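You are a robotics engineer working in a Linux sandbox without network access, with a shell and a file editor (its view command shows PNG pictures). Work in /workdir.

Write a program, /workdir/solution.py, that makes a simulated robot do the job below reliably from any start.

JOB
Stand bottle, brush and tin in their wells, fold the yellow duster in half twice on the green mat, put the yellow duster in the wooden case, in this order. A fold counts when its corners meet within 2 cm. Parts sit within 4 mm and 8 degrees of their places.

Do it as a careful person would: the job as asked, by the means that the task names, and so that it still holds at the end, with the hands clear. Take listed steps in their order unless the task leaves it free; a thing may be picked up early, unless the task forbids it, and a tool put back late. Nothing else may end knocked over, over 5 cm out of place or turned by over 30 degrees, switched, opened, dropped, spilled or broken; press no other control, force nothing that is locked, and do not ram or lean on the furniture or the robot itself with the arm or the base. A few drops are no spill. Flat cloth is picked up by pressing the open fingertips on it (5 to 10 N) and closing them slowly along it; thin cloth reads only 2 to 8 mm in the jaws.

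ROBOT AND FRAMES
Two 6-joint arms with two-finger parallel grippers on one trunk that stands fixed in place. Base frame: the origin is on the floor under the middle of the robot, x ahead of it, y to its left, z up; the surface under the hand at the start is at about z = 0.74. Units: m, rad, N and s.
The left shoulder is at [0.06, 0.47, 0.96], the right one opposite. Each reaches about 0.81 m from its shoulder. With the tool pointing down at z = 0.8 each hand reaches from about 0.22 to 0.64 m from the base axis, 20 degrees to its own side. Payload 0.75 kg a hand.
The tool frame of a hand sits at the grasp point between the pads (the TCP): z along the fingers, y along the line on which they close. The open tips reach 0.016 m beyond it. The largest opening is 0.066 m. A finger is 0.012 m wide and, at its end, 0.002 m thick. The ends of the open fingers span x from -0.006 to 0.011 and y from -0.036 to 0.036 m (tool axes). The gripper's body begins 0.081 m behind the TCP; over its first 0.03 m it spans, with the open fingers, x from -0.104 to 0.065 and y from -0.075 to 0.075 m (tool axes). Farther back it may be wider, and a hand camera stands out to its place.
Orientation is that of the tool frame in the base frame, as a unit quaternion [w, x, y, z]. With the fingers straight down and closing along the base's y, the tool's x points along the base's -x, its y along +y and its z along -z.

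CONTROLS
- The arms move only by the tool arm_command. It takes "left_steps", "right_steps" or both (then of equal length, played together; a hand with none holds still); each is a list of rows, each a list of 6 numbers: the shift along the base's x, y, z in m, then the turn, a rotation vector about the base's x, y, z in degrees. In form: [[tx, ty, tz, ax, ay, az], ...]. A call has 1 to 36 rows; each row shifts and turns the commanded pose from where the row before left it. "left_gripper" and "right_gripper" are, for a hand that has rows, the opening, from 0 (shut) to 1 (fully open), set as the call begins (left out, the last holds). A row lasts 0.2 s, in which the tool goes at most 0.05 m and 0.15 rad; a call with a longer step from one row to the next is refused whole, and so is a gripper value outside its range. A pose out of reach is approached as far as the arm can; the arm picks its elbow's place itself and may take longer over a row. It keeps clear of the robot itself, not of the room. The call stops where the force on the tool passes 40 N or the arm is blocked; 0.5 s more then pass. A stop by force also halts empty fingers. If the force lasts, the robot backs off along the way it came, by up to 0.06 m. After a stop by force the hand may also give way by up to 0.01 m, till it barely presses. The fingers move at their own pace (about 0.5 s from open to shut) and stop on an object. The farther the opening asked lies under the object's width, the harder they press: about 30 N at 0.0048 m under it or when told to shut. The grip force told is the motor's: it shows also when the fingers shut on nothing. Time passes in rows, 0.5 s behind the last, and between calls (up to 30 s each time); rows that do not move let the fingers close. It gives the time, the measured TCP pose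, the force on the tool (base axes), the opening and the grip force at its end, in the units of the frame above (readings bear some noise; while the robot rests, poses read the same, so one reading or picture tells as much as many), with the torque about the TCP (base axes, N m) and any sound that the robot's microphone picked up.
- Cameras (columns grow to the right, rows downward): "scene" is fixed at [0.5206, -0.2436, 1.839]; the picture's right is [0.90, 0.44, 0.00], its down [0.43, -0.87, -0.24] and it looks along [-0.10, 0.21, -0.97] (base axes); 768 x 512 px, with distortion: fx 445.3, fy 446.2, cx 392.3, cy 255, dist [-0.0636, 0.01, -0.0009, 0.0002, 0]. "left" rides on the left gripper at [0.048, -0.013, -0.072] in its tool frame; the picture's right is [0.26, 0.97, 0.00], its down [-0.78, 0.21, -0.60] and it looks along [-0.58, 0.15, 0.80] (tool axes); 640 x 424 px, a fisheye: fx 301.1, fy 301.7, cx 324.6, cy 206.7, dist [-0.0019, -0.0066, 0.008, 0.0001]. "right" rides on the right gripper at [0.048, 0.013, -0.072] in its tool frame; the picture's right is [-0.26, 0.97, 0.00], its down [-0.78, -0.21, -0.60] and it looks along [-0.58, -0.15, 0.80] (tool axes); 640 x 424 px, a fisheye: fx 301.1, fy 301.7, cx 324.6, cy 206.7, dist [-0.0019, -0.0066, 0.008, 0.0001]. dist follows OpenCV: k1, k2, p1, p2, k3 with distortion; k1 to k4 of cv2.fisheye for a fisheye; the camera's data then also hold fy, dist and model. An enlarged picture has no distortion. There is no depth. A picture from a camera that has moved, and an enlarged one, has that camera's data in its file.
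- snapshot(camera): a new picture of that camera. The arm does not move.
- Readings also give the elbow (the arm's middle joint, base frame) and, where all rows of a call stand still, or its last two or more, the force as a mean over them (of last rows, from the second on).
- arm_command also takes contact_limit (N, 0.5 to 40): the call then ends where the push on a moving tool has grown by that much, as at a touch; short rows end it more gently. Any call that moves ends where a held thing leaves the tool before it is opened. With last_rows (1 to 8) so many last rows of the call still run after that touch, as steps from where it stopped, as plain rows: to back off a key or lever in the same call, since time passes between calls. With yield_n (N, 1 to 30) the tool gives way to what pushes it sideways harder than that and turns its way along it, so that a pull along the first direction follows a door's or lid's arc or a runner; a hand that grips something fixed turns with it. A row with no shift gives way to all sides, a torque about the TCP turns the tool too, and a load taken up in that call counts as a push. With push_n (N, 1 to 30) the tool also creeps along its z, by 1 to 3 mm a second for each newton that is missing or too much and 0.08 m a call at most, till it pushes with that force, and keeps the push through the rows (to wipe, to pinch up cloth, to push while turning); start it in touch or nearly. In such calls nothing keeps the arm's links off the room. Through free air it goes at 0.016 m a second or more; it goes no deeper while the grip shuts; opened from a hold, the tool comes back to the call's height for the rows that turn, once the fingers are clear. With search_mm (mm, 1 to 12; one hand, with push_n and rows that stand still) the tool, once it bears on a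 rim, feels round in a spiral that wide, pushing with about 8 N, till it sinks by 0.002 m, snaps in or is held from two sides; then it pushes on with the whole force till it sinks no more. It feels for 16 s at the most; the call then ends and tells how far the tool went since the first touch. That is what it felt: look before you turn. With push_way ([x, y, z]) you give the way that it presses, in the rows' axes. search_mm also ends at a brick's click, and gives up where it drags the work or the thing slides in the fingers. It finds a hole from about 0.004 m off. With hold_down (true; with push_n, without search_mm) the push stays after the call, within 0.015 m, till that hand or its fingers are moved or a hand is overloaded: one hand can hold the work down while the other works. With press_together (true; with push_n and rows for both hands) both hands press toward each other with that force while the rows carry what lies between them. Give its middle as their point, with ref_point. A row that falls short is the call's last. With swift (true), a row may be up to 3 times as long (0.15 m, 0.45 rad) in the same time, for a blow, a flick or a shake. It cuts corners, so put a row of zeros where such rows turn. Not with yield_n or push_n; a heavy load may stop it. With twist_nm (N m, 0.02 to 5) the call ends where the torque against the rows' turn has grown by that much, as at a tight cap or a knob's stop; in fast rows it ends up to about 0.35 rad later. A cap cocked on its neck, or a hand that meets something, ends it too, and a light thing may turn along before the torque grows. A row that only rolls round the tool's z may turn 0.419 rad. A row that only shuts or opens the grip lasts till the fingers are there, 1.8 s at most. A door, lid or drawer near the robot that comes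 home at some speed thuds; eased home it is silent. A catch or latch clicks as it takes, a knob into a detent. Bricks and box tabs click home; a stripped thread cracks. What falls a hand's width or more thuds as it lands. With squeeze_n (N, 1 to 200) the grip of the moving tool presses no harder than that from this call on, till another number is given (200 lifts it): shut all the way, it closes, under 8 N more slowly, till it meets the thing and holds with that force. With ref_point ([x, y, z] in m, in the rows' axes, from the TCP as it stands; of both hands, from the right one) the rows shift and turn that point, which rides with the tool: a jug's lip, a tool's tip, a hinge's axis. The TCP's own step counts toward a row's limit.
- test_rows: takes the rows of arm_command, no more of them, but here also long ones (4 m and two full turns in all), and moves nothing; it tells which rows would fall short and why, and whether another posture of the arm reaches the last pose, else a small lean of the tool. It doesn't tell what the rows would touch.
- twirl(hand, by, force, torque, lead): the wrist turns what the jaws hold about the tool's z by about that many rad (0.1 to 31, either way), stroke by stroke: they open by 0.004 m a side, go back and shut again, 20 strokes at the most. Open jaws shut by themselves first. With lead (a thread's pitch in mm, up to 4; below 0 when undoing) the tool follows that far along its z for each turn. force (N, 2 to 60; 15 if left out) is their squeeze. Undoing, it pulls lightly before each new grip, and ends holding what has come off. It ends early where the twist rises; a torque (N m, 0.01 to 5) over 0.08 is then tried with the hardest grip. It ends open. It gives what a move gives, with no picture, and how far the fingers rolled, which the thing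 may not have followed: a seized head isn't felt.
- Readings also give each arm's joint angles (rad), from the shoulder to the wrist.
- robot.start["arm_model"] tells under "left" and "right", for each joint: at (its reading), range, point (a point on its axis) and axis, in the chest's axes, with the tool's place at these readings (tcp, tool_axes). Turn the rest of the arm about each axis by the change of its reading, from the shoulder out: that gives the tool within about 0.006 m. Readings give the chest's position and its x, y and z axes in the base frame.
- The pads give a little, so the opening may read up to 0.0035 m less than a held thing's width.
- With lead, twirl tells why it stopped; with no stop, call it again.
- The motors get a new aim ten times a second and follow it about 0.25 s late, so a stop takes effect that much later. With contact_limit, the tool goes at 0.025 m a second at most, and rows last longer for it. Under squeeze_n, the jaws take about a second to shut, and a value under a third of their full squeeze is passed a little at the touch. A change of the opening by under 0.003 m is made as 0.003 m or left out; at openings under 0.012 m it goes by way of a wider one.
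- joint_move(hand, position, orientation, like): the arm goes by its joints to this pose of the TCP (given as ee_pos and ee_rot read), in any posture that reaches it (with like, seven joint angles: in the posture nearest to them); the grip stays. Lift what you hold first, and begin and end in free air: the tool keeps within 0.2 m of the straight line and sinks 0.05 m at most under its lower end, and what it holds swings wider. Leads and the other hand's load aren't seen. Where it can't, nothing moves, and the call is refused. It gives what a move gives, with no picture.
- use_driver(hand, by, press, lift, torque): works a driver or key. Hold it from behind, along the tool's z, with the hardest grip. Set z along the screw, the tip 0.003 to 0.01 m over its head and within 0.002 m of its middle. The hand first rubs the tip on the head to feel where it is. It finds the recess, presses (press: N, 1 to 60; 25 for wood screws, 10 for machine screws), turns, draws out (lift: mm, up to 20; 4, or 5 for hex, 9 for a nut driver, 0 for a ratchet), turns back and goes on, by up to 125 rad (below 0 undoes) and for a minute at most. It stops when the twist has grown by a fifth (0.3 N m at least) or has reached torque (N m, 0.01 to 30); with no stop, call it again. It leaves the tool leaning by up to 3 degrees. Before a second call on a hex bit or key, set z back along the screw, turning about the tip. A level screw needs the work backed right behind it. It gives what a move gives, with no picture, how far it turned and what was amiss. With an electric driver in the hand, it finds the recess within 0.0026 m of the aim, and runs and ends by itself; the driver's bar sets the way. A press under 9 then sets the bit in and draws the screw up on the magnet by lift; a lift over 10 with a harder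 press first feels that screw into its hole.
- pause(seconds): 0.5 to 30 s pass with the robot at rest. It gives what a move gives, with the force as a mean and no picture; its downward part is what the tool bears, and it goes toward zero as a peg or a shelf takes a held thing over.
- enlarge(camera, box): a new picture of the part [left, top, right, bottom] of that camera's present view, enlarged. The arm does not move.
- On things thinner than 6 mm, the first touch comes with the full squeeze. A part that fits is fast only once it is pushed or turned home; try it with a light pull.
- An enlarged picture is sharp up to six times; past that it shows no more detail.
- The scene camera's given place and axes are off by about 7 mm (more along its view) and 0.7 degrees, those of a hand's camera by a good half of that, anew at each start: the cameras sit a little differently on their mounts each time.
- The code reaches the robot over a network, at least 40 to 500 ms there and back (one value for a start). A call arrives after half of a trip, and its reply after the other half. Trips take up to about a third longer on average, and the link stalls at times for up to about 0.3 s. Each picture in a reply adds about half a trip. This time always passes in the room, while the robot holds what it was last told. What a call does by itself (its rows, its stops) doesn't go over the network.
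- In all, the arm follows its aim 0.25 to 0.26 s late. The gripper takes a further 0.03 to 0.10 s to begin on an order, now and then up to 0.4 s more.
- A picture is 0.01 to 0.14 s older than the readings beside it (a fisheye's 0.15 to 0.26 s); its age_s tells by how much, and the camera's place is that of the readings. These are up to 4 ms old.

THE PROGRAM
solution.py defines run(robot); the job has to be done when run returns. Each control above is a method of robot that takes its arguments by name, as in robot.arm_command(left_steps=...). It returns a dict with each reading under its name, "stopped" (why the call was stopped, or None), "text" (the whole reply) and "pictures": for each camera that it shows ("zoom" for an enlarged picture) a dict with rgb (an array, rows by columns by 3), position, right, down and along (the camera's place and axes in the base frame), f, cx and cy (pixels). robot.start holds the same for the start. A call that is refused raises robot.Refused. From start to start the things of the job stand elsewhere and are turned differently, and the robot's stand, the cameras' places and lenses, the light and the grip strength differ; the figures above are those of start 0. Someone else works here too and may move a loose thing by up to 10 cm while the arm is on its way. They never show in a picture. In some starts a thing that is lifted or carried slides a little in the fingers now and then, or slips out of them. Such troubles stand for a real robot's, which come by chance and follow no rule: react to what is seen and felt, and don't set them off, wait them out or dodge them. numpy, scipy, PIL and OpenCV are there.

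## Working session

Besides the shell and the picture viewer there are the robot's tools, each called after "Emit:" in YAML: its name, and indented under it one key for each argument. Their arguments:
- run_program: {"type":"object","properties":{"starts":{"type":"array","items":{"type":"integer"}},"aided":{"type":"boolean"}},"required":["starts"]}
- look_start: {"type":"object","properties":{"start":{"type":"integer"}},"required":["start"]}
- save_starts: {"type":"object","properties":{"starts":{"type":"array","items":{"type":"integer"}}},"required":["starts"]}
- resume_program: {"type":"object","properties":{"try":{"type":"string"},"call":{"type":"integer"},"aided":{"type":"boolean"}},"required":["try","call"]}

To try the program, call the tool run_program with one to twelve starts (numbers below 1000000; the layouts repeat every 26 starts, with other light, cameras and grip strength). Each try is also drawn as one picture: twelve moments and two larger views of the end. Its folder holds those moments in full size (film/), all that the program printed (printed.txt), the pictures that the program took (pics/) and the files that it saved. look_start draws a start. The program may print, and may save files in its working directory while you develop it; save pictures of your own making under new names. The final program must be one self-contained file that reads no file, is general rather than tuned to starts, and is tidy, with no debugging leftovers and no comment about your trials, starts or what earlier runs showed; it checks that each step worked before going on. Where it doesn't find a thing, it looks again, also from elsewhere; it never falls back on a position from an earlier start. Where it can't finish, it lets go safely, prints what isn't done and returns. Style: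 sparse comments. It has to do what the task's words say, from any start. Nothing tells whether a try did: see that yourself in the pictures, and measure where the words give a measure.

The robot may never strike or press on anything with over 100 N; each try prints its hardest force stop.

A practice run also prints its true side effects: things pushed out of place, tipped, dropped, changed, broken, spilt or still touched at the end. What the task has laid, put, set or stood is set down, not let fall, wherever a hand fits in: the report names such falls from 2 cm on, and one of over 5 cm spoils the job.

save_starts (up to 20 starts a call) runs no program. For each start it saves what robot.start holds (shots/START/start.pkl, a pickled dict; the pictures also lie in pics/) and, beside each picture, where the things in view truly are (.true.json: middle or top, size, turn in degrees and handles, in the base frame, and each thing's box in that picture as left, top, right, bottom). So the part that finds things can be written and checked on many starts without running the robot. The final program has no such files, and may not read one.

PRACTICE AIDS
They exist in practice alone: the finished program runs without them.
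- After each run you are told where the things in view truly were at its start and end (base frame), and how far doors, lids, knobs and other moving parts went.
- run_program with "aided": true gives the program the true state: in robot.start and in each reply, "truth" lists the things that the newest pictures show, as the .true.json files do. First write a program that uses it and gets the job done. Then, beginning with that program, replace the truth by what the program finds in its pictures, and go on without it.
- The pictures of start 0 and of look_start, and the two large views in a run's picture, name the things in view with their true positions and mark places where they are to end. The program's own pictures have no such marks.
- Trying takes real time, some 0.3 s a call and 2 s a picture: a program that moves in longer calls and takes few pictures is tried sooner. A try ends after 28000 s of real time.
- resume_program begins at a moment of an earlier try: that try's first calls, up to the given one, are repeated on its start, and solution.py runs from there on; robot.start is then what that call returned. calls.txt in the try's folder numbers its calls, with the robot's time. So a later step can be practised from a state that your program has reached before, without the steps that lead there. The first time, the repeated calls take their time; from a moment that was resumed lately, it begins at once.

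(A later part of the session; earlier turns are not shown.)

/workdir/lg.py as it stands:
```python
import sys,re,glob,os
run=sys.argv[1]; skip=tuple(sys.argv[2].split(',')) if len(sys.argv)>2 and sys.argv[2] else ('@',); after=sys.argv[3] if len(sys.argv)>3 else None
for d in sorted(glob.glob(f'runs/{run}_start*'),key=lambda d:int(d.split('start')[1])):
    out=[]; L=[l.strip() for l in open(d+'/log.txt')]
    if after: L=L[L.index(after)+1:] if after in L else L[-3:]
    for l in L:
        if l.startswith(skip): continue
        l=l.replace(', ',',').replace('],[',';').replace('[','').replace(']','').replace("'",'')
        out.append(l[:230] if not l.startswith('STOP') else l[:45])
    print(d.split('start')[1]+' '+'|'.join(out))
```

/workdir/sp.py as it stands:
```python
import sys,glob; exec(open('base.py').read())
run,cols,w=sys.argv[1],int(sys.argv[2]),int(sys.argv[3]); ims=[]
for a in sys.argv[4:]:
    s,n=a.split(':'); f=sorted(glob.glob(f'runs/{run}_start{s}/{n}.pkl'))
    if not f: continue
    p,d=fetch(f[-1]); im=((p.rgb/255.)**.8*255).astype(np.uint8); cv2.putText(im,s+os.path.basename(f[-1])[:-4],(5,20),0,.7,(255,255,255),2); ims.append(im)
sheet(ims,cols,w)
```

Emit:
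run_program:
  starts: [0,2,3,5,6,7,10,13,14,16,22,25]
  aided: true

```text
start 0: the program ran to its end; ended at 240 s after 125 calls; force stops 0; side effects: none; picture: runs/131_start0/film.png
truly, at the start (base frame, m): fluid bottle middle [0.514, 0.292, 0.782], turned -84.0 degrees; record brush middle [0.303, 0.301, 0.759], turned 68.0 degrees; putty tin middle [0.591, 0.306, 0.757], turned -131.0 degrees; yellow duster middle [0.525, -0.204, 0.74], its own corners [[0.407, -0.043, 0.741], [0.382, -0.331, 0.741], [0.634, -0.359, 0.741], [0.659, -0.071, 0.743]], 100% lying open; green mat top [0.435, -0.03, 0.74], turned 90.0 degrees; wooden case top [0.496, 0.11, 0.745], turned -90.0 degrees; wooden case middle [0.525, 0.11, 0.755], turned -90.0 degrees
truly, at the end (base frame, m): fluid bottle middle [0.466, 0.647, 0.782], turned 38.0 degrees; record brush middle [0.264, 0.326, 0.759], turned 100.0 degrees; putty tin middle [0.564, 0.549, 0.757], turned 77.0 degrees; yellow duster middle [0.369, 0.526, 0.75], its own corners [[0.442, 0.477, 0.746], [0.45, 0.482, 0.754], [0.453, 0.488, 0.762], [0.435, 0.47, 0.746]], 28% lying open; green mat top [0.435, -0.03, 0.74], turned 90.0 degrees; wooden case top [0.355, 0.528, 0.745], turned -91.0 degrees; wooden case middle [0.384, 0.527, 0.755], turned -91.0 degrees; switch spacer middle [0.475, -0.668, 0.807], turned -90.0 degrees; switch spacer middle [0.475, -0.732, 0.807], turned -90.0 degrees; green wafer middle [0.475, -0.7, 0.795], turned -90.0 degrees; selector base middle [0.475, -0.7, 0.8], turned -90.0 degrees; scrap tray middle [0.49, -0.5, 0.752], turned -90.0 degrees; new wafer middle [0.45, -0.895, 0.765], turned -90.0 degrees

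start 2: the program ran to its end; ended at 256 s after 164 calls; force stops 2, the hardest at 46 N; side effects: none; picture: runs/131_start2/film.png
truly, at the start (base frame, m): fluid bottle middle [0.62, 0.411, 0.782], turned -1.0 degrees; record brush middle [0.516, 0.405, 0.759], turned -2.0 degrees; putty tin middle [0.314, 0.382, 0.757], turned -145.0 degrees; yellow duster middle [0.555, -0.097, 0.74], its own corners [[0.384, 0.004, 0.741], [0.474, -0.271, 0.741], [0.717, -0.196, 0.741], [0.627, 0.078, 0.743]], 100% lying open; green mat top [0.435, 0.07, 0.74], turned 90.0 degrees; wooden case top [0.496, 0.21, 0.745], turned -90.0 degrees
truly, at the end (base frame, m): fluid bottle middle [0.621, 0.438, 0.782], turned -41.0 degrees; record brush middle [0.421, 0.642, 0.759], turned 0.0 degrees; putty tin middle [0.246, 0.419, 0.757], turned -34.0 degrees; yellow duster middle [0.352, 0.504, 0.751], its own corners [[0.391, 0.423, 0.746], [0.378, 0.423, 0.746], [0.408, 0.432, 0.753], [0.421, 0.453, 0.746]], 30% lying open; green mat top [0.435, 0.07, 0.74], turned 90.0 degrees; wooden case top [0.368, 0.522, 0.745], turned -90.0 degrees; wooden case middle [0.397, 0.522, 0.755], turned -90.0 degrees; switch spacer middle [0.475, -0.632, 0.807], turned -90.0 degrees; green wafer middle [0.475, -0.6, 0.795], turned -90.0 degrees; switch spacer middle [0.475, -0.568, 0.807], turned -90.0 degrees; switch spacer middle [0.475, -0.632, 0.783], turned -90.0 degrees; switch spacer middle [0.475, -0.568, 0.783], turned -90.0 degrees; selector base middle [0.475, -0.6, 0.8], turned -90.0 degrees; new wafer middle [0.45, -0.795, 0.765], turned -90.0 degrees; scale plate middle [0.545, -0.795, 0.764], turned -90.0 degrees; parking board middle [0.55, -0.795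, 0.751], turned -90.0 degrees

start 3: the program ran to its end; ended at 271 s after 159 calls; force stops 1, the hardest at 40 N; side effects: none; picture: runs/131_start3/film.png
truly, at the start (base frame, m): fluid bottle middle [0.598, 0.371, 0.782], turned 158.0 degrees; record brush middle [0.685, 0.352, 0.759], turned 141.0 degrees; putty tin middle [0.308, 0.308, 0.757], turned 151.0 degrees; yellow duster middle [0.498, -0.175, 0.74], its own corners [[0.372, -0.02, 0.741], [0.362, -0.309, 0.741], [0.615, -0.323, 0.741], [0.625, -0.035, 0.743]], 100% lying open; green mat top [0.435, 0.02, 0.74], turned 90.0 degrees; wooden case top [0.496, 0.16, 0.745], turned -90.0 degrees
truly, at the end (base frame, m): fluid bottle middle [0.585, 0.5, 0.782], turned 38.0 degrees; record brush middle [0.685, 0.352, 0.759], turned 141.0 degrees; putty tin middle [0.269, 0.329, 0.757], turned -150.0 degrees; yellow duster middle [0.357, 0.515, 0.749], its own corners [[0.385, 0.431, 0.746], [0.401, 0.436, 0.748], [0.414, 0.442, 0.746], [0.43, 0.457, 0.746]], 29% lying open; green mat top [0.435, 0.02, 0.74], turned 90.0 degrees; wooden case top [0.366, 0.52, 0.745], turned -91.0 degrees; wooden case middle [0.395, 0.52, 0.755], turned -91.0 degrees; switch spacer middle [0.475, -0.682, 0.807], turned -90.0 degrees; switch spacer middle [0.475, -0.618, 0.807], turned -90.0 degrees; green wafer middle [0.475, -0.65, 0.795], turned -90.0 degrees; switch spacer middle [0.475, -0.618, 0.783], turned -90.0 degrees; selector base middle [0.475, -0.65, 0.8], turned -90.0 degrees; new wafer middle [0.45, -0.845, 0.765], turned -90.0 degrees; scrap tray middle [0.49, -0.45, 0.752], turned -90.0 degrees; scale plate middle [0.545, -0.845, 0.764], turned -90.0 degrees; parking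 board middle [0.55, -0.845, 0.751], turned -90.0 degrees

start 5: the program ran to its end; ended at 255 s after 127 calls; force stops 0; side effects: none; picture: runs/131_start5/film.png
truly, at the start (base frame, m): fluid bottle middle [0.699, 0.239, 0.782], turned 128.0 degrees; record brush middle [0.219, 0.2, 0.759], turned -72.0 degrees; putty tin middle [0.565, 0.284, 0.757], turned -22.0 degrees; yellow duster middle [0.568, -0.205, 0.74], its own corners [[0.402, -0.096, 0.741], [0.479, -0.374, 0.741], [0.725, -0.312, 0.741], [0.648, -0.034, 0.743]], 100% lying open; green mat top [0.435, -0.03, 0.74], turned 90.0 degrees; wooden case top [0.496, 0.11, 0.745], turned -90.0 degrees; wooden case middle [0.525, 0.11, 0.755], turned -90.0 degrees
truly, at the end (base frame, m): fluid bottle middle [0.699, 0.239, 0.782], turned 128.0 degrees; record brush middle [0.219, 0.2, 0.759], turned -72.0 degrees; putty tin middle [0.521, 0.644, 0.757], turned 170.0 degrees; yellow duster middle [0.355, 0.53, 0.751], its own corners [[0.419, 0.491, 0.747], [0.43, 0.466, 0.747], [0.436, 0.475, 0.746], [0.402, 0.468, 0.746]], 28% lying open; green mat top [0.435, -0.03, 0.74], turned 90.0 degrees; wooden case top [0.372, 0.521, 0.745], turned -91.0 degrees; wooden case middle [0.401, 0.521, 0.755], turned -91.0 degrees; switch spacer middle [0.475, -0.668, 0.807], turned -90.0 degrees; switch spacer middle [0.475, -0.732, 0.807], turned -90.0 degrees; green wafer middle [0.475, -0.7, 0.795], turned -90.0 degrees; selector base middle [0.475, -0.7, 0.8], turned -90.0 degrees; scrap tray middle [0.49, -0.5, 0.752], turned -90.0 degrees; new wafer middle [0.45, -0.895, 0.765], turned -90.0 degrees

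start 6: the program ran to its end; ended at 288 s after 173 calls; force stops 3, the hardest at 84 N; side effects: rc cloth is still touched; picture: runs/131_start6/film.png
truly, at the start (base frame, m): fluid bottle middle [0.393, 0.061, 0.782], turned 27.0 degrees; record brush middle [0.541, 0.217, 0.759], turned 1.0 degrees; putty tin middle [0.288, 0.166, 0.757], turned -77.0 degrees; yellow duster middle [0.557, -0.335, 0.74], its own corners [[0.487, -0.148, 0.741], [0.386, -0.419, 0.741], [0.621, -0.513, 0.741], [0.722, -0.243, 0.743]], 100% lying open; green mat top [0.485, -0.13, 0.74], turned 90.0 degrees; wooden case top [0.546, 0.01, 0.745], turned -90.0 degrees
truly, at the end (base frame, m): fluid bottle middle [0.368, 0.077, 0.782], turned 71.0 degrees; record brush middle [0.397, 0.65, 0.759], turned -8.0 degrees; putty tin middle [0.288, 0.166, 0.757], turned -77.0 degrees; yellow duster middle [0.375, 0.534, 0.758], its own corners [[0.441, 0.465, 0.749], [0.447, 0.465, 0.757], [0.384, 0.548, 0.82], [0.441, 0.475, 0.746]], 27% lying open; green mat top [0.485, -0.13, 0.74], turned 90.0 degrees; wooden case top [0.366, 0.524, 0.745], turned -89.0 degrees; wooden case middle [0.395, 0.524, 0.755], turned -89.0 degrees; switch spacer middle [0.525, -0.768, 0.807], turned -90.0 degrees; switch spacer middle [0.525, -0.768, 0.783], turned -90.0 degrees; green wafer middle [0.525, -0.8, 0.795], turned -90.0 degrees; switch spacer middle [0.525, -0.832, 0.807], turned -90.0 degrees; scrap tray middle [0.54, -0.6, 0.752], turned -90.0 degrees; selector base middle [0.525, -0.8, 0.8], turned -90.0 degrees

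start 7: the program ran to its end; ended at 222 s after 124 calls; force stops 1, the hardest at 40 N; side effects: none; picture: runs/131_start7/film.png
truly, at the start (base frame, m): fluid bottle middle [0.598, 0.258, 0.782], turned -57.0 degrees; record brush middle [0.428, 0.308, 0.759], turned -35.0 degrees; putty tin middle [0.57, 0.319, 0.757], turned -83.0 degrees; yellow duster middle [0.516, -0.206, 0.74], its own corners [[0.422, -0.03, 0.741], [0.356, -0.311, 0.741], [0.602, -0.375, 0.741], [0.668, -0.093, 0.743]], 100% lying open; green mat top [0.435, -0.03, 0.74], turned 90.0 degrees; wooden case top [0.496, 0.11, 0.745], turned -90.0 degrees; wooden case middle [0.525, 0.11, 0.755], turned -90.0 degrees
truly, at the end (base frame, m): fluid bottle middle [0.583, 0.496, 0.782], turned 84.0 degrees; record brush middle [0.319, 0.647, 0.759], turned -2.0 degrees; putty tin middle [0.521, 0.646, 0.757], turned 143.0 degrees; yellow duster middle [0.371, 0.537, 0.754], its own corners [[0.427, 0.485, 0.746], [0.441, 0.468, 0.75], [0.436, 0.477, 0.75], [0.415, 0.474, 0.746]], 26% lying open; green mat top [0.435, -0.03, 0.74], turned 90.0 degrees; wooden case top [0.366, 0.526, 0.745], turned -92.0 degrees; wooden case middle [0.395, 0.525, 0.755], turned -92.0 degrees; switch spacer middle [0.475, -0.668, 0.807], turned -90.0 degrees; switch spacer middle [0.475, -0.732, 0.807], turned -90.0 degrees; green wafer middle [0.475, -0.7, 0.795], turned -90.0 degrees; switch spacer middle [0.475, -0.668, 0.783], turned -90.0 degrees; selector base middle [0.475, -0.7, 0.8], turned -90.0 degrees; scrap tray middle [0.49, -0.5, 0.752], turned -90.0 degrees; new wafer middle [0.45, -0.895, 0.765], turned -90.0 degrees

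start 10: the program ran to its end; ended at 279 s after 173 calls; force stops 1, the hardest at 40 N; side effects: none; picture: runs/131_start10/film.png
truly, at the start (base frame, m): fluid bottle middle [0.644, 0.43, 0.782], turned 54.0 degrees; record brush middle [0.479, 0.422, 0.759], turned 15.0 degrees; putty tin middle [0.575, 0.385, 0.757], turned -39.0 degrees; yellow duster middle [0.55, -0.104, 0.74], its own corners [[0.44, 0.063, 0.741], [0.401, -0.224, 0.741], [0.651, -0.264, 0.741], [0.691, 0.022, 0.743]], 100% lying open; green mat top [0.435, 0.07, 0.74], turned 90.0 degrees; wooden case top [0.496, 0.21, 0.745], turned -90.0 degrees; wooden case middle [0.525, 0.21, 0.755], turned -90.0 degrees
truly, at the end (base frame, m): fluid bottle middle [0.644, 0.43, 0.782], turned 54.0 degrees; record brush middle [0.405, 0.649, 0.759], turned -21.0 degrees; putty tin middle [0.536, 0.634, 0.757], turned 161.0 degrees; yellow duster middle [0.394, 0.494, 0.75], its own corners [[0.456, 0.426, 0.746], [0.461, 0.414, 0.755], [0.465, 0.43, 0.756], [0.448, 0.455, 0.745]], 28% lying open; green mat top [0.435, 0.07, 0.74], turned 90.0 degrees; wooden case top [0.373, 0.515, 0.745], turned -92.0 degrees; wooden case middle [0.402, 0.514, 0.755], turned -92.0 degrees; switch spacer middle [0.475, -0.632, 0.807], turned -90.0 degrees; green wafer middle [0.475, -0.6, 0.795], turned -90.0 degrees; switch spacer middle [0.475, -0.568, 0.807], turned -90.0 degrees; switch spacer middle [0.475, -0.568, 0.783], turned -90.0 degrees; new wafer middle [0.45, -0.795, 0.765], turned -90.0 degrees; selector base middle [0.475, -0.6, 0.8], turned -90.0 degrees; scale plate middle [0.545, -0.795, 0.764], turned -90.0 degrees; parking board middle [0.55, -0.795, 0.751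], turned -90.0 degrees

start 13: the program ran to its end; ended at 383 s after 207 calls; force stops 1, the hardest at 40 N; side effects: none; picture: runs/131_start13/film.png
truly, at the start (base frame, m): fluid bottle middle [0.661, 0.303, 0.782], turned -94.0 degrees; record brush middle [0.467, 0.367, 0.759], turned -27.0 degrees; putty tin middle [0.346, 0.286, 0.757], turned -169.0 degrees; yellow duster middle [0.499, -0.167, 0.74], its own corners [[0.367, -0.018, 0.741], [0.369, -0.307, 0.741], [0.622, -0.31, 0.741], [0.62, -0.021, 0.743]], 100% lying open; green mat top [0.435, 0.02, 0.74], turned 90.0 degrees; wooden case top [0.496, 0.16, 0.745], turned -90.0 degrees; wooden case middle [0.525, 0.16, 0.755], turned -90.0 degrees
truly, at the end (base frame, m): fluid bottle middle [0.661, 0.303, 0.782], turned -94.0 degrees; record brush middle [0.382, 0.66, 0.759], turned -20.0 degrees; putty tin middle [0.277, 0.324, 0.757], turned -54.0 degrees; yellow duster middle [0.368, 0.498, 0.75], its own corners [[0.415, 0.429, 0.746], [0.406, 0.417, 0.759], [0.422, 0.431, 0.753], [0.427, 0.439, 0.746]], 27% lying open; green mat top [0.435, 0.02, 0.74], turned 90.0 degrees; wooden case top [0.371, 0.516, 0.745], turned -92.0 degrees; wooden case middle [0.4, 0.515, 0.755], turned -92.0 degrees; switch spacer middle [0.475, -0.682, 0.807], turned -90.0 degrees; switch spacer middle [0.475, -0.618, 0.807], turned -90.0 degrees; green wafer middle [0.475, -0.65, 0.795], turned -90.0 degrees; switch spacer middle [0.475, -0.618, 0.783], turned -90.0 degrees; selector base middle [0.475, -0.65, 0.8], turned -90.0 degrees; new wafer middle [0.45, -0.845, 0.765], turned -90.0 degrees; scrap tray middle [0.49, -0.45, 0.752], turned -90.0 degrees; scale plate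 middle [0.545, -0.845, 0.764], turned -90.0 degrees; parking board middle [0.55, -0.845, 0.751], turned -90.0 degrees

start 14: the program ran to its end; ended at 288 s after 164 calls; force stops 2, the hardest at 40 N; side effects: none; picture: runs/131_start14/film.png
truly, at the start (base frame, m): fluid bottle middle [0.555, 0.272, 0.782], turned -86.0 degrees; record brush middle [0.319, 0.129, 0.759], turned -114.0 degrees; putty tin middle [0.406, 0.213, 0.757], turned -65.0 degrees; yellow duster middle [0.464, -0.269, 0.74], its own corners [[0.341, -0.111, 0.741], [0.325, -0.4, 0.741], [0.578, -0.42, 0.741], [0.594, -0.132, 0.743]], 100% lying open; green mat top [0.435, -0.08, 0.74], turned 90.0 degrees; wooden case top [0.496, 0.06, 0.745], turned -90.0 degrees; wooden case middle [0.525, 0.06, 0.755], turned -90.0 degrees
truly, at the end (base frame, m): fluid bottle middle [0.516, 0.64, 0.782], turned 93.0 degrees; record brush middle [0.312, 0.132, 0.759], turned -101.0 degrees; putty tin middle [0.347, 0.655, 0.757], turned 138.0 degrees; yellow duster middle [0.337, 0.496, 0.751], its own corners [[0.362, 0.422, 0.758], [0.378, 0.421, 0.759], [0.393, 0.422, 0.746], [0.408, 0.444, 0.746]], 28% lying open; green mat top [0.435, -0.08, 0.74], turned 90.0 degrees; wooden case top [0.373, 0.521, 0.745], turned -91.0 degrees; wooden case middle [0.402, 0.52, 0.755], turned -91.0 degrees; switch spacer middle [0.475, -0.718, 0.807], turned -90.0 degrees; green wafer middle [0.475, -0.75, 0.795], turned -90.0 degrees; switch spacer middle [0.475, -0.718, 0.783], turned -90.0 degrees; switch spacer middle [0.475, -0.782, 0.807], turned -90.0 degrees; selector base middle [0.475, -0.75, 0.8], turned -90.0 degrees; scrap tray middle [0.49, -0.55, 0.752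], turned -90.0 degrees; new wafer middle [0.45, -0.945, 0.765], turned -90.0 degrees

start 16: the program ran to its end; ended at 211 s after 127 calls; force stops 1, the hardest at 40 N; side effects: none; picture: runs/131_start16/film.png
truly, at the start (base frame, m): fluid bottle middle [0.301, 0.289, 0.782], turned -12.0 degrees; record brush middle [0.623, 0.305, 0.759], turned -163.0 degrees; putty tin middle [0.323, 0.181, 0.757], turned 95.0 degrees; yellow duster middle [0.532, -0.204, 0.74], its own corners [[0.409, -0.048, 0.741], [0.394, -0.337, 0.741], [0.647, -0.355, 0.741], [0.662, -0.067, 0.743]], 100% lying open; green mat top [0.435, -0.03, 0.74], turned 90.0 degrees; wooden case top [0.496, 0.11, 0.745], turned -90.0 degrees; wooden case middle [0.525, 0.11, 0.755], turned -90.0 degrees
truly, at the end (base frame, m): fluid bottle middle [0.286, 0.298, 0.782], turned 14.0 degrees; record brush middle [0.615, 0.431, 0.759], turned 124.0 degrees; putty tin middle [0.316, 0.183, 0.757], turned 102.0 degrees; yellow duster middle [0.376, 0.52, 0.75], its own corners [[0.452, 0.463, 0.75], [0.442, 0.463, 0.749], [0.441, 0.463, 0.751], [0.433, 0.45, 0.746]], 25% lying open; green mat top [0.435, -0.03, 0.74], turned 90.0 degrees; wooden case top [0.37, 0.518, 0.745], turned -91.0 degrees; wooden case middle [0.399, 0.518, 0.755], turned -91.0 degrees; switch spacer middle [0.475, -0.668, 0.807], turned -90.0 degrees; switch spacer middle [0.475, -0.732, 0.807], turned -90.0 degrees; green wafer middle [0.475, -0.7, 0.795], turned -90.0 degrees; switch spacer middle [0.475, -0.668, 0.783], turned -90.0 degrees; selector base middle [0.475, -0.7, 0.8], turned -90.0 degrees; new wafer middle [0.45, -0.895, 0.765], turned -90.0 degrees; scrap tray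 middle [0.49, -0.5, 0.752], turned -90.0 degrees; scale plate middle [0.545, -0.895, 0.764], turned -90.0 degrees

start 22: the program ran to its end; ended at 204 s after 126 calls; force stops 1, the hardest at 40 N; side effects: none; picture: runs/131_start22/film.png
truly, at the start (base frame, m): fluid bottle middle [0.701, 0.239, 0.782], turned -169.0 degrees; record brush middle [0.372, 0.361, 0.759], turned 133.0 degrees; putty tin middle [0.455, 0.34, 0.757], turned 44.0 degrees; yellow duster middle [0.549, -0.145, 0.74], its own corners [[0.435, 0.018, 0.741], [0.403, -0.27, 0.741], [0.655, -0.303, 0.741], [0.686, -0.015, 0.743]], 100% lying open; green mat top [0.435, 0.02, 0.74], turned 90.0 degrees; wooden case top [0.496, 0.16, 0.745], turned -90.0 degrees; wooden case middle [0.525, 0.16, 0.755], turned -90.0 degrees
truly, at the end (base frame, m): fluid bottle middle [0.701, 0.239, 0.782], turned -169.0 degrees; record brush middle [0.255, 0.587, 0.759], turned -100.0 degrees; putty tin middle [0.366, 0.666, 0.757], turned 8.0 degrees; yellow duster middle [0.381, 0.522, 0.749], its own corners [[0.442, 0.457, 0.746], [0.443, 0.46, 0.755], [0.466, 0.48, 0.746], [0.444, 0.458, 0.746]], 29% lying open; green mat top [0.435, 0.02, 0.74], turned 90.0 degrees; wooden case top [0.376, 0.518, 0.745], turned -91.0 degrees; wooden case middle [0.405, 0.517, 0.755], turned -91.0 degrees; switch spacer middle [0.475, -0.682, 0.807], turned -90.0 degrees; switch spacer middle [0.475, -0.618, 0.807], turned -90.0 degrees; green wafer middle [0.475, -0.65, 0.795], turned -90.0 degrees; switch spacer middle [0.475, -0.618, 0.783], turned -90.0 degrees; selector base middle [0.475, -0.65, 0.8], turned -90.0 degrees; new wafer middle [0.45, -0.845, 0.765],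 turned -90.0 degrees; scrap tray middle [0.49, -0.45, 0.752], turned -90.0 degrees; scale plate middle [0.545, -0.845, 0.764], turned -90.0 degrees; parking board middle [0.55, -0.845, 0.751], turned -90.0 degrees

start 25: the program ran to its end; ended at 304 s after 207 calls; force stops 2, the hardest at 40 N; side effects: none; picture: runs/131_start25/film.png
truly, at the start (base frame, m): fluid bottle middle [0.533, 0.261, 0.782], turned -79.0 degrees; record brush middle [0.616, 0.282, 0.759], turned -165.0 degrees; putty tin middle [0.344, 0.197, 0.757], turned 70.0 degrees; yellow duster middle [0.529, -0.255, 0.74], its own corners [[0.381, -0.123, 0.741], [0.416, -0.41, 0.741], [0.668, -0.384, 0.741], [0.633, -0.097, 0.743]], 100% lying open; green mat top [0.435, -0.03, 0.74], turned 90.0 degrees; wooden case top [0.496, 0.11, 0.745], turned -90.0 degrees; wooden case middle [0.525, 0.11, 0.755], turned -90.0 degrees; scrap tray middle [0.49, -0.5, 0.752], turned -90.0 degrees
truly, at the end (base frame, m): fluid bottle middle [0.467, 0.63, 0.782], turned 138.0 degrees; record brush middle [0.523, 0.627, 0.759], turned 177.0 degrees; putty tin middle [0.308, 0.22, 0.757], turned 134.0 degrees; yellow duster middle [0.4, 0.535, 0.75], its own corners [[0.466, 0.475, 0.747], [0.473, 0.509, 0.766], [0.486, 0.571, 0.778], [0.45, 0.453, 0.746]], 32% lying open; green mat top [0.435, -0.03, 0.74], turned 90.0 degrees; wooden case top [0.377, 0.513, 0.745], turned -93.0 degrees; wooden case middle [0.405, 0.512, 0.755], turned -93.0 degrees; switch spacer middle [0.475, -0.668, 0.807], turned -90.0 degrees; switch spacer middle [0.475, -0.732, 0.807], turned -90.0 degrees; green wafer middle [0.475, -0.7, 0.795], turned -90.0 degrees; switch spacer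 middle [0.475, -0.668, 0.783], turned -90.0 degrees; selector base middle [0.475, -0.7, 0.8], turned -90.0 degrees; new wafer middle [0.45, -0.895, 0.765], turned -90.0 degrees; scrap tray middle [0.49, -0.5, 0.752], turned -90.0 degrees
```

```bash
cd /workdir; python3 lg.py 131 'land,astride,blunt,dep,G ,pin,off,at ,survey,case,wall,duster,scoop,STOP,below,up2,in case'
```

```text
0 e1 15,-3,2;-5,10,4|size 2,4|shift -14,6|AL 1,-3,0;7,7,2;3,6,3 max 12/12|tips 8,5 3,0 3,0|size 12,10|MAT 1,-3,0;7,7,2;4,6,3 max 12/12|shut3 2.6|AL -13,7,0;-21,15,9;-29,17,15 max 34/37|tips -49,28 31,-8 -2,15|AL -7,7,0;-12,15,8;-18,18,16 max 25/30|tips 8,2 13,-10 -3,9|spread 26
2 e1 -3,-12,4;8,2,4|size 5,0|shift -16,9|AL -6,7,3;17,-7,1;11,-6,3 max 27/27|tips 12,-6 6,-1 -17,12|AL -8,9,3;16,-4,4;9,-3,5 max 27/27|tips 2,1 7,-2 -16,10|size 3,11|MAT -7,9,3;16,-5,4;9,-3,5 max 27/27|shut3 4.7|AL -5,9,2;-1,0,7;-42,33,0 max 53/53|tips -42,22 40,-28 0,5|AL 9,-5,3;16,-18,6;-19,20,0 max 52/52|tips 5,4 35,-38 0,0|AL 19,-19,5;30,-33,5;-1,5,0 max 49/49|tips 4,0 32,-37 0,0|AL 31,-29,0;31,-42,0;21,-13,7 max 52/52|tips 8,-1 12,-17 -20,12|spread 43
3 e1 8,2,4;8,9,2|size 9,3|shift -14,8|AL 6,-6,0;4,7,5;5,6,5 max 13/14|tips 7,4 0,0 0,0|size 6,11|MAT 5,-6,0;5,7,5;5,6,5 max 13/14|shut3 7.9|AL 0,-4,3;-10,10,3;-19,22,1 max 32/32|tips -30,28 20,-20 0,1|AL 15,-22,0;6,-7,2;-2,6,0 max 33/33|tips 4,0 18,-26 -1,2|AL 26,-39,0;21,-25,1;14,-14,0 max 47/47|tips 5,-2 13,-26 -13,13|AL 27,-41,0;21,-26,2;14,-12,0 max 49/49|tips 0,6 13,-29 -13,11|AL 27,-44,0;22,-29,2;15,-16,0 max 52/52|tips 1,3 12,-28 0,0|spread 30
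5 e1 6,-17,9;-2,2,7|size 2,-1|shift -15,8|AL -8,1,1;14,12,4;6,14,3 max 25/25|tips 7,12 9,-3 0,0|size 12,10|MAT -8,1,1;15,11,4;7,14,3 max 25/25|shut3 2.7|AL -22,16,0;0,29,1;-13,39,0 max 41/41|tips -30,5 11,-8 -1,3|AL -23,17,1;2,28,1;-8,34,0 max 35/35|tips 1,0 8,-5 -1,2|spread 12
6 e1 7,-1,10;6,4,1|size 6,4|shift -8,4|AL 8,-4,0;15,12,2;11,14,3 max 19/19|tips 12,10 4,-3 4,-3|size 11,13|MAT 8,-5,0;16,11,2;12,14,3 max 19/19|shut3 2.4|AL 0,4,3;-8,19,2;-13,21,2 max 25/25|tips -38,29 15,-12 2,7|AL 5,3,4;-2,18,4;-6,20,4 max 21/21|tips 7,4 8,-14 8,-14|AL 6,0,2;2,9,9;7,-22,74 max 31/78|tips -88,-22 116,-21 116,-21|AL 10,0,3;11,7,11;-64,-46,74 max 92/112|tips None|AL 10,0,3;10,6,11;-73,-57,74 max 104/123|tips 44,-92 -99,108 -99,108|spread 147
7 e1 0,-8,13;-2,7,3|size 3,-1|shift -3,2|AL -4,3,1;13,7,9;5,2,6 max 18/19|tips 7,0 10,6 9,6|size 8,9|MAT -4,3,1;13,8,9;5,2,6 max 18/19|shut3 2.4|AL -11,12,0;5,26,4;-4,21,4 max 27/27|tips -24,12 7,6 7,6|spread 9
10 e1 0,2,10;-2,11,3|size 2,4|shift -5,2|AL 11,4,2;10,8,12;0,2,9 max 13/18|tips 0,-2 13,6 13,6|AL 13,4,3;12,6,15;6,1,11 max 13/20|tips -2,-4 6,-2 6,-2|size 5,3|MAT 13,5,3;11,6,15;6,1,11 max 13/20|shut3 4.2|AL 5,10,3;-2,13,11;-20,14,10 max 25/26|tips -41,21 28,1 21,8|AL 17,7,4;15,13,13;-3,15,12 max 22/24|tips 5,0 16,2 16,2|AL 25,7,3;25,13,13;7,16,13 max 28/31|tips -2,2 17,0 16,1|AL 29,8,1;35,14,12;18,17,13 max 37/39|tips -2,3 18,-1 18,-1|AL 29,9,1;41,14,10;25,17,11 max 43/44|tips -5,1 19,-1 18,0|spread 19
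13 e1 12,2,3;1,14,2|size 10,6|shift -15,8|AL 9,-5,2;-5,-11,8;-4,-17,6 max 18/18|tips -7,-16 15,9 14,10|AL 11,-5,2;-3,-12,9;-2,-17,7 max 17/18|tips 2,-2 14,10 3,16|AL 13,-1,2;-1,-8,10;2,-13,8 max 16/18|tips 1,-2 11,9 10,10|AL 13,-2,1;0,-8,9;3,-13,8 max 15/16|tips 0,-1 10,9 10,9|AL 13,-2,1;1,-6,8;2,-10,7 max 14/15|tips -2,1 12,6 12,6|size 8,6|MAT 14,-1,1;2,-6,8;2,-10,7 max 14/15|shut3 8.0|AL 13,-1,2;-17,-3,7;-37,11,6 max 52/52|tips -34,9 52,-12 0,0|AL 20,-5,1;1,-8,7;-17,7,8 max 39/40|tips 2,0 36,-12 0,0|AL 24,-9,0;16,-18,15;3,1,7 max 26/28|tips 1,0 18,-17 0,0|AL 16,-13,0;23,-27,20;16,-10,7 max 36/41|tips 1,1 2,0 -16,10|AL 10,-12,0;23,-20,13;8,-5,7 max 30/33|tips 0,1 1,0 0,0|spread 1
14 e1 7,-7,17;11,10,4|size 7,3|shift -10,6|AL 6,-5,2;0,11,4;-1,14,5 max 21/21|tips 5,5 3,-12 -1,8|size 11,14|MAT 6,-6,2;0,11,4;0,14,5 max 21/21|shut3 2.5|AL -1,2,5;-11,14,10;-37,39,0 max 54/54|tips -34,13 36,-32 -1,5|AL 8,-9,5;0,6,7;-19,27,0 max 44/45|tips 4,2 26,-31 -1,4|AL 21,-28,4;13,-13,7;-1,11,0 max 44/44|tips 4,4 22,-38 0,0|AL 23,-37,8;19,-20,7;10,-1,0 max 43/44|tips 0,7 19,-38 0,0|AL 23,-46,12;24,-30,13;22,-15,0 max 51/52|tips -34,21 40,-27 14,0|spread 48
16 e1 -4,-8,12;6,7,12|size 6,3|shift -15,8|AL -4,11,4;2,6,2;1,5,6 max 12/13|tips 5,2 0,2 -6,7|size 3,3|MAT -3,12,4;2,6,2;1,5,6 max 12/13|shut3 2.7|AL -15,18,3;-19,8,3;-21,7,5 max 23/24|tips -26,6 20,-4 5,12|AL -13,19,4;-13,9,3;-13,8,5 max 23/23|tips 0,0 12,-7 -1,12|spread 22
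22 e1 4,-5,4;9,6,2|size 7,2|shift -16,9|AL 1,-3,0;8,-4,6;6,0,7 max 9/11|tips None|AL 1,-3,0;8,-4,6;6,0,7 max 9/11|tips None|AL 1,-3,0;8,-4,6;6,0,7 max 9/11|tips None|AL 1,-3,0;8,-4,6;6,0,7 max 9/11|tips None|AL 1,-3,0;8,-4,6;6,0,7 max 9/11|tips None|size 4,7|MAT 1,-3,0;8,-4,6;6,0,7 max 9/11|shut3 2.7|AL 1,-2,0;-2,-1,9;-22,22,0 max 33/33|tips -32,24 0,3 -1,3|spread 4
25 e1 4,-6,4;7,0,2|size 7,7|shift -5,3|AL -1,6,3;-6,18,11;1,7,4 max 19/22|tips 4,4 0,0 -7,13|AL -2,8,3;-8,21,10;-1,8,4 max 23/25|tips 0,-2 0,0 -7,14|AL -2,8,3;-10,25,10;-1,11,4 max 27/29|tips 3,-6 0,1 -8,16|AL -3,9,3;-15,31,8;-6,18,2 max 35/36|tips 0,-2 4,-8 -8,16|size 1,24|MAT -1,9,3;-8,34,8;-3,19,2 max 35/36|shut3 3.2|AL -9,10,4;-32,26,14;-47,30,16 max 55/58|tips -8,2 0,7 -50,38|AL -10,14,2;-37,24,18;-67,36,26 max 76/80|tips 16,-8 0,3 -73,42|AL -11,13,2;-39,22,18;-86,36,34 max 94/100|tips 7,2 23,-58 -88,34|AL -20,13,3;-52,23,18;-106,33,28 max 111/114|tips -16,15 44,-16 -72,20|AL -22,15,1;-57,21,20;-119,32,32 max 123/127|tips 34,-10 -2,9 -2,9|spread 9
```

```bash
cd /workdir; grep -n "" runs/131_start6/log.txt | cut -c1-110 | sed -n '1,8p;28,70p' | paste -sd'|' | sed 's/, /,/g'; python3 sp.py 131 4 400 6:al2 6:al3 6:al4 6:al5 22:al1 22:al6 5:al2 7:al2 14:al2 14:al3 3:al2 3:al3
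```

```text
1:wall 0.81 [0,1,-2] [-52,102]|2:case 0 1.00 60 [0,-3] -0.1|3:case 1 0.95 625 [0,1] -0.1|4:duster 0 0.071 [251,284,248]|5:land ['0.7>0.7 F5']|6:duster 0 0.072 [252,286,250]|7:astride 0.00 0.46|8:astride 0.00 0.14|28:land ['3.1>3.2 F4']|29:pin [2,-1,-1] [4.6,-7.0,4.4]|30:AL [[8,-4,0],[15,12,2],[11,14,3]] max 19/19|31:tips [12,10] [4,-3] [4,-3]|32:size [11,13]|33:MAT [[8,-5,0],[16,11,2],[12,14,3]] max 19/19|34:land ['1.3>1.3 F7']|35:shut3 2.4|36:AL [[0,4,3],[-8,19,2],[-13,21,2]] max 25/25|37:tips [-38,29] [15,-12] [2,7]|38:land ['7.1>6.2 F5']|39:land ['6.2>5.9 F9']|40:land ['5.9>5.8 F12']|41:AL [[5,3,4],[-2,18,4],[-6,20,4]] max 21/21|42:tips [7,4] [8,-14] [8,-14]|43:land ['6.6>4.8 F4']|44:land ['4.8>3.3 F4']|45:land ['3.3>3.2 F10']|46:STOP row 5 (left hand): the force on the tool passed its limit at 84 N (the readings|47:AL [[6,0,2],[2,9,9],[7,-22,74]] max 31/78|48:tips [-88,-22] [116,-21] [116,-21]|49:land ['8.9>8.9 F14']|50:AL [[10,0,3],[11,7,11],[-64,-46,74]] max 92/112|51:tips None|52:AL [[10,0,3],[10,6,11],[-73,-57,74]] max 104/123|53:tips [44,-92] [-99,108] [-99,108]|54:spread 147
```

View /workdir/v/a.png

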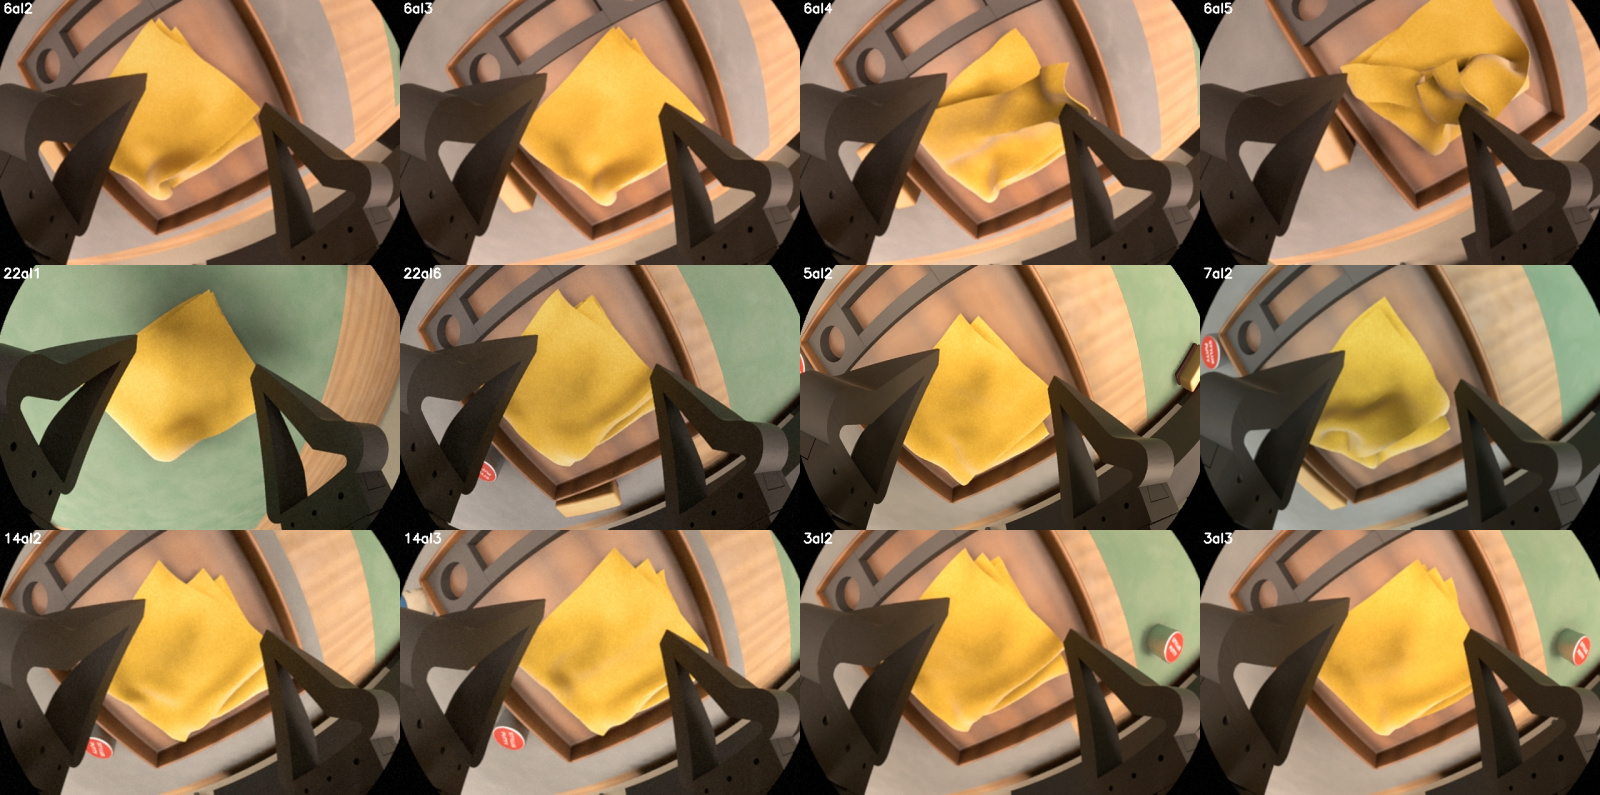

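```bash
cd /workdir; for d in runs/123_start* runs/091_start*; do echo "${d#runs/} $(cat $d/log.txt $d/printed.txt 2>/dev/null | sed -n '/^MAT/,$p' | grep -E '\[\[|shut3' | sed 's/, /,/g; s/\],\[/;/g; s/\[\[//; s/\]\]//; s/ max.*//' | paste -sd'|')"; done; sed -n '/def take_stack/,/^def /p' runs/123_start2/solution.py | head -60
```

```text
123_start0 MAT -3,-5,3;-8,9,6;-7,6,6|shut 6.7 -3,-4,3;-9,10,9;-32,26,3|in 2.2 24,22,1;21,31,7;-2,51,1|CASE 24,23,0;22,32,6;-3,51,0
123_start10 MAT 0,1,1;-3,15,7;-3,10,6|shut 2.9 1,0,2;-8,10,7;-5,6,6|in 2.6 -1,0,3;-10,14,5;-13,14,6|CASE 0,0,3;-10,14,5;-12,14,6
123_start13 MAT 5,4,1;6,12,12;5,-5,8|shut 3.2 3,5,1;0,10,14;4,-4,9|in 2.5 -1,8,1;-4,16,13;-7,3,10|CASE -1,8,1;-4,16,13;-7,3,10
123_start2 MAT -12,5,1;4,9,6;-5,14,7|shut 6.3 -10,5,0;0,9,6;-6,15,7|in 4.4 18,5,12;23,1,10;28,7,13|CASE 18,5,12;24,1,11;28,7,14
123_start22 MAT -4,1,0;6,8,9;-1,2,7|shut 5.0 -4,1,0;-1,10,8;-11,10,8|in 2.5 14,-5,1;20,5,8;-5,25,1|CASE 15,-5,1;20,5,9;-6,26,1
123_start28 MAT 4,8,0;8,2,4;6,4,5|shut 2.9 4,7,0;6,2,3;3,6,5|in 2.6 17,20,0;26,16,12;16,32,1|CASE 17,20,0;27,16,12;18,33,1
123_start29 MAT 8,-1,1;0,4,9;-3,-5,5|shut 2.3 9,-3,2;-2,-5,10;-6,-13,7|in 2.3 17,6,1;23,-16,9;10,4,2|CASE 18,6,1;23,-16,9;10,4,2
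123_start3 MAT 16,-3,3;6,7,16;-4,-3,5|shut 2.0 17,-1,2;11,10,13;-16,10,8|in 1.7 -96,-83,3;-48,-127,18;-20,50,0|CASE -96,-83,4;-48,-127,18;-20,50,1
123_start36 MAT 14,-2,4;1,6,12;2,-8,8|shut 2.0 16,-2,4;4,6,12;2,-6,8|in 1.6 -115,-46,-3;-109,-97,-2;12,-22,28|CASE -115,-48,-1;-109,-99,-1;14,-22,27
123_start39 MAT 3,2,0;2,10,11;-2,0,6|shut 8.8 4,3,0;1,11,11;-3,1,7|in 2.9 2,3,1;-4,12,9;-11,7,8|CASE 2,3,1;-4,12,9;-10,7,8
123_start5 MAT -7,0,1;9,10,8;-3,16,2|shut 3.7 -7,2,0;1,11,9;-8,18,2|in 2.6 18,0,2;17,3,8;12,12,3|CASE 18,0,2;17,3,8;12,12,3
123_start7 MAT 6,1,7;-3,13,12;-6,3,8|shut 3.4 7,3,8;-5,12,10;-10,1,8|in 2.8 0,9,5;-10,21,6;-22,15,7|CASE 0,10,5;-10,21,6;-21,17,7
091_start0 MAT -1,11,3;16,0,3;11,-3,4|shut 7.4 0,9,4;12,-1,8;-5,3,12|turned 3,9,4;12,-1,7;-21,5,8|CASE 8,6,5;22,-12,4;-17,4,4
091_start10 MAT 6,6,3;-17,-24,18;-5,-27,17|shut 7.4 8,6,2;-12,-23,18;-11,-30,14|turned 11,4,2;-5,-22,16;-17,-31,5|CASE 18,2,4;2,-18,16;-16,-30,6
091_start13 MAT 11,4,1;-5,-1,10;-7,-5,9|shut 2.7 13,1,1;-3,-7,15;-2,-12,11|turned 8,4,2;-10,-13,12;-13,-22,7|CASE 5,0,2;-13,-23,17;-5,-31,5
091_start2 MAT 3,10,2;9,1,7;0,-4,6|shut 2.7 2,9,2;8,-2,11;-18,-8,8|turned 5,9,1;11,-2,8;-16,-8,5|CASE 16,4,4;18,-5,13;-28,16,6
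091_start22 MAT 1,10,0;4,-2,6;1,-9,6|shut 2.5 7,4,0;7,-10,10;4,-14,10|turned -2,3,2;0,-16,9;-1,-28,4|CASE -3,0,3;0,-29,6;-2,-40,4
091_start28 MAT -9,6,1;20,-10,6;7,-4,8|shut 2.9 -8,6,1;23,-15,5;9,-2,5|turned -13,9,0;18,-13,5;-27,1,0|CASE -17,9,1;11,-12,4;-31,12,0
091_start29 MAT 0,5,0;15,-4,2;10,-8,3|shut 4.3 3,4,1;16,-3,8;3,1,9|turned 2,3,1;16,-6,2;0,-3,2|CASE 6,-1,0;14,-18,8;-1,-7,4
091_start3 MAT 5,-1,4;10,-9,11;6,-20,7|shut 3.3 9,-1,6;7,-16,16;7,-26,8|turned 6,1,4;7,-14,8;10,-28,2|CASE 13,-5,6;14,-26,11;15,-33,6
091_start36 MAT -12,8,0;8,5,7;2,-4,4|shut 2.0 -6,8,0;14,0,7;-6,8,8|turned -5,5,0;16,1,6;-10,7,8|CASE -1,2,0;26,-5,7;-10,11,4
091_start39 MAT 5,7,2;-1,-3,11;-10,-12,6|shut 2.9 10,4,2;-1,-5,14;-10,-10,9|turned 3,4,2;-12,-7,5;-24,-19,4|CASE 2,6,3;-2,-17,11;-11,-27,6
091_start5 MAT -3,5,1;2,16,7;-6,13,7|shut 3.1 -3,5,2;2,14,11;-12,17,11|turned -1,5,2;2,14,10;-12,16,8|CASE 5,3,3;3,15,6;-6,20,5
091_start7 MAT 3,7,3;3,-7,10;-7,-10,8|shut 2.0 6,8,3;6,-9,13;-15,-14,7|turned 8,7,3;7,-10,13;-23,-17,3|CASE 15,4,3;12,-15,15;-19,-17,4
```

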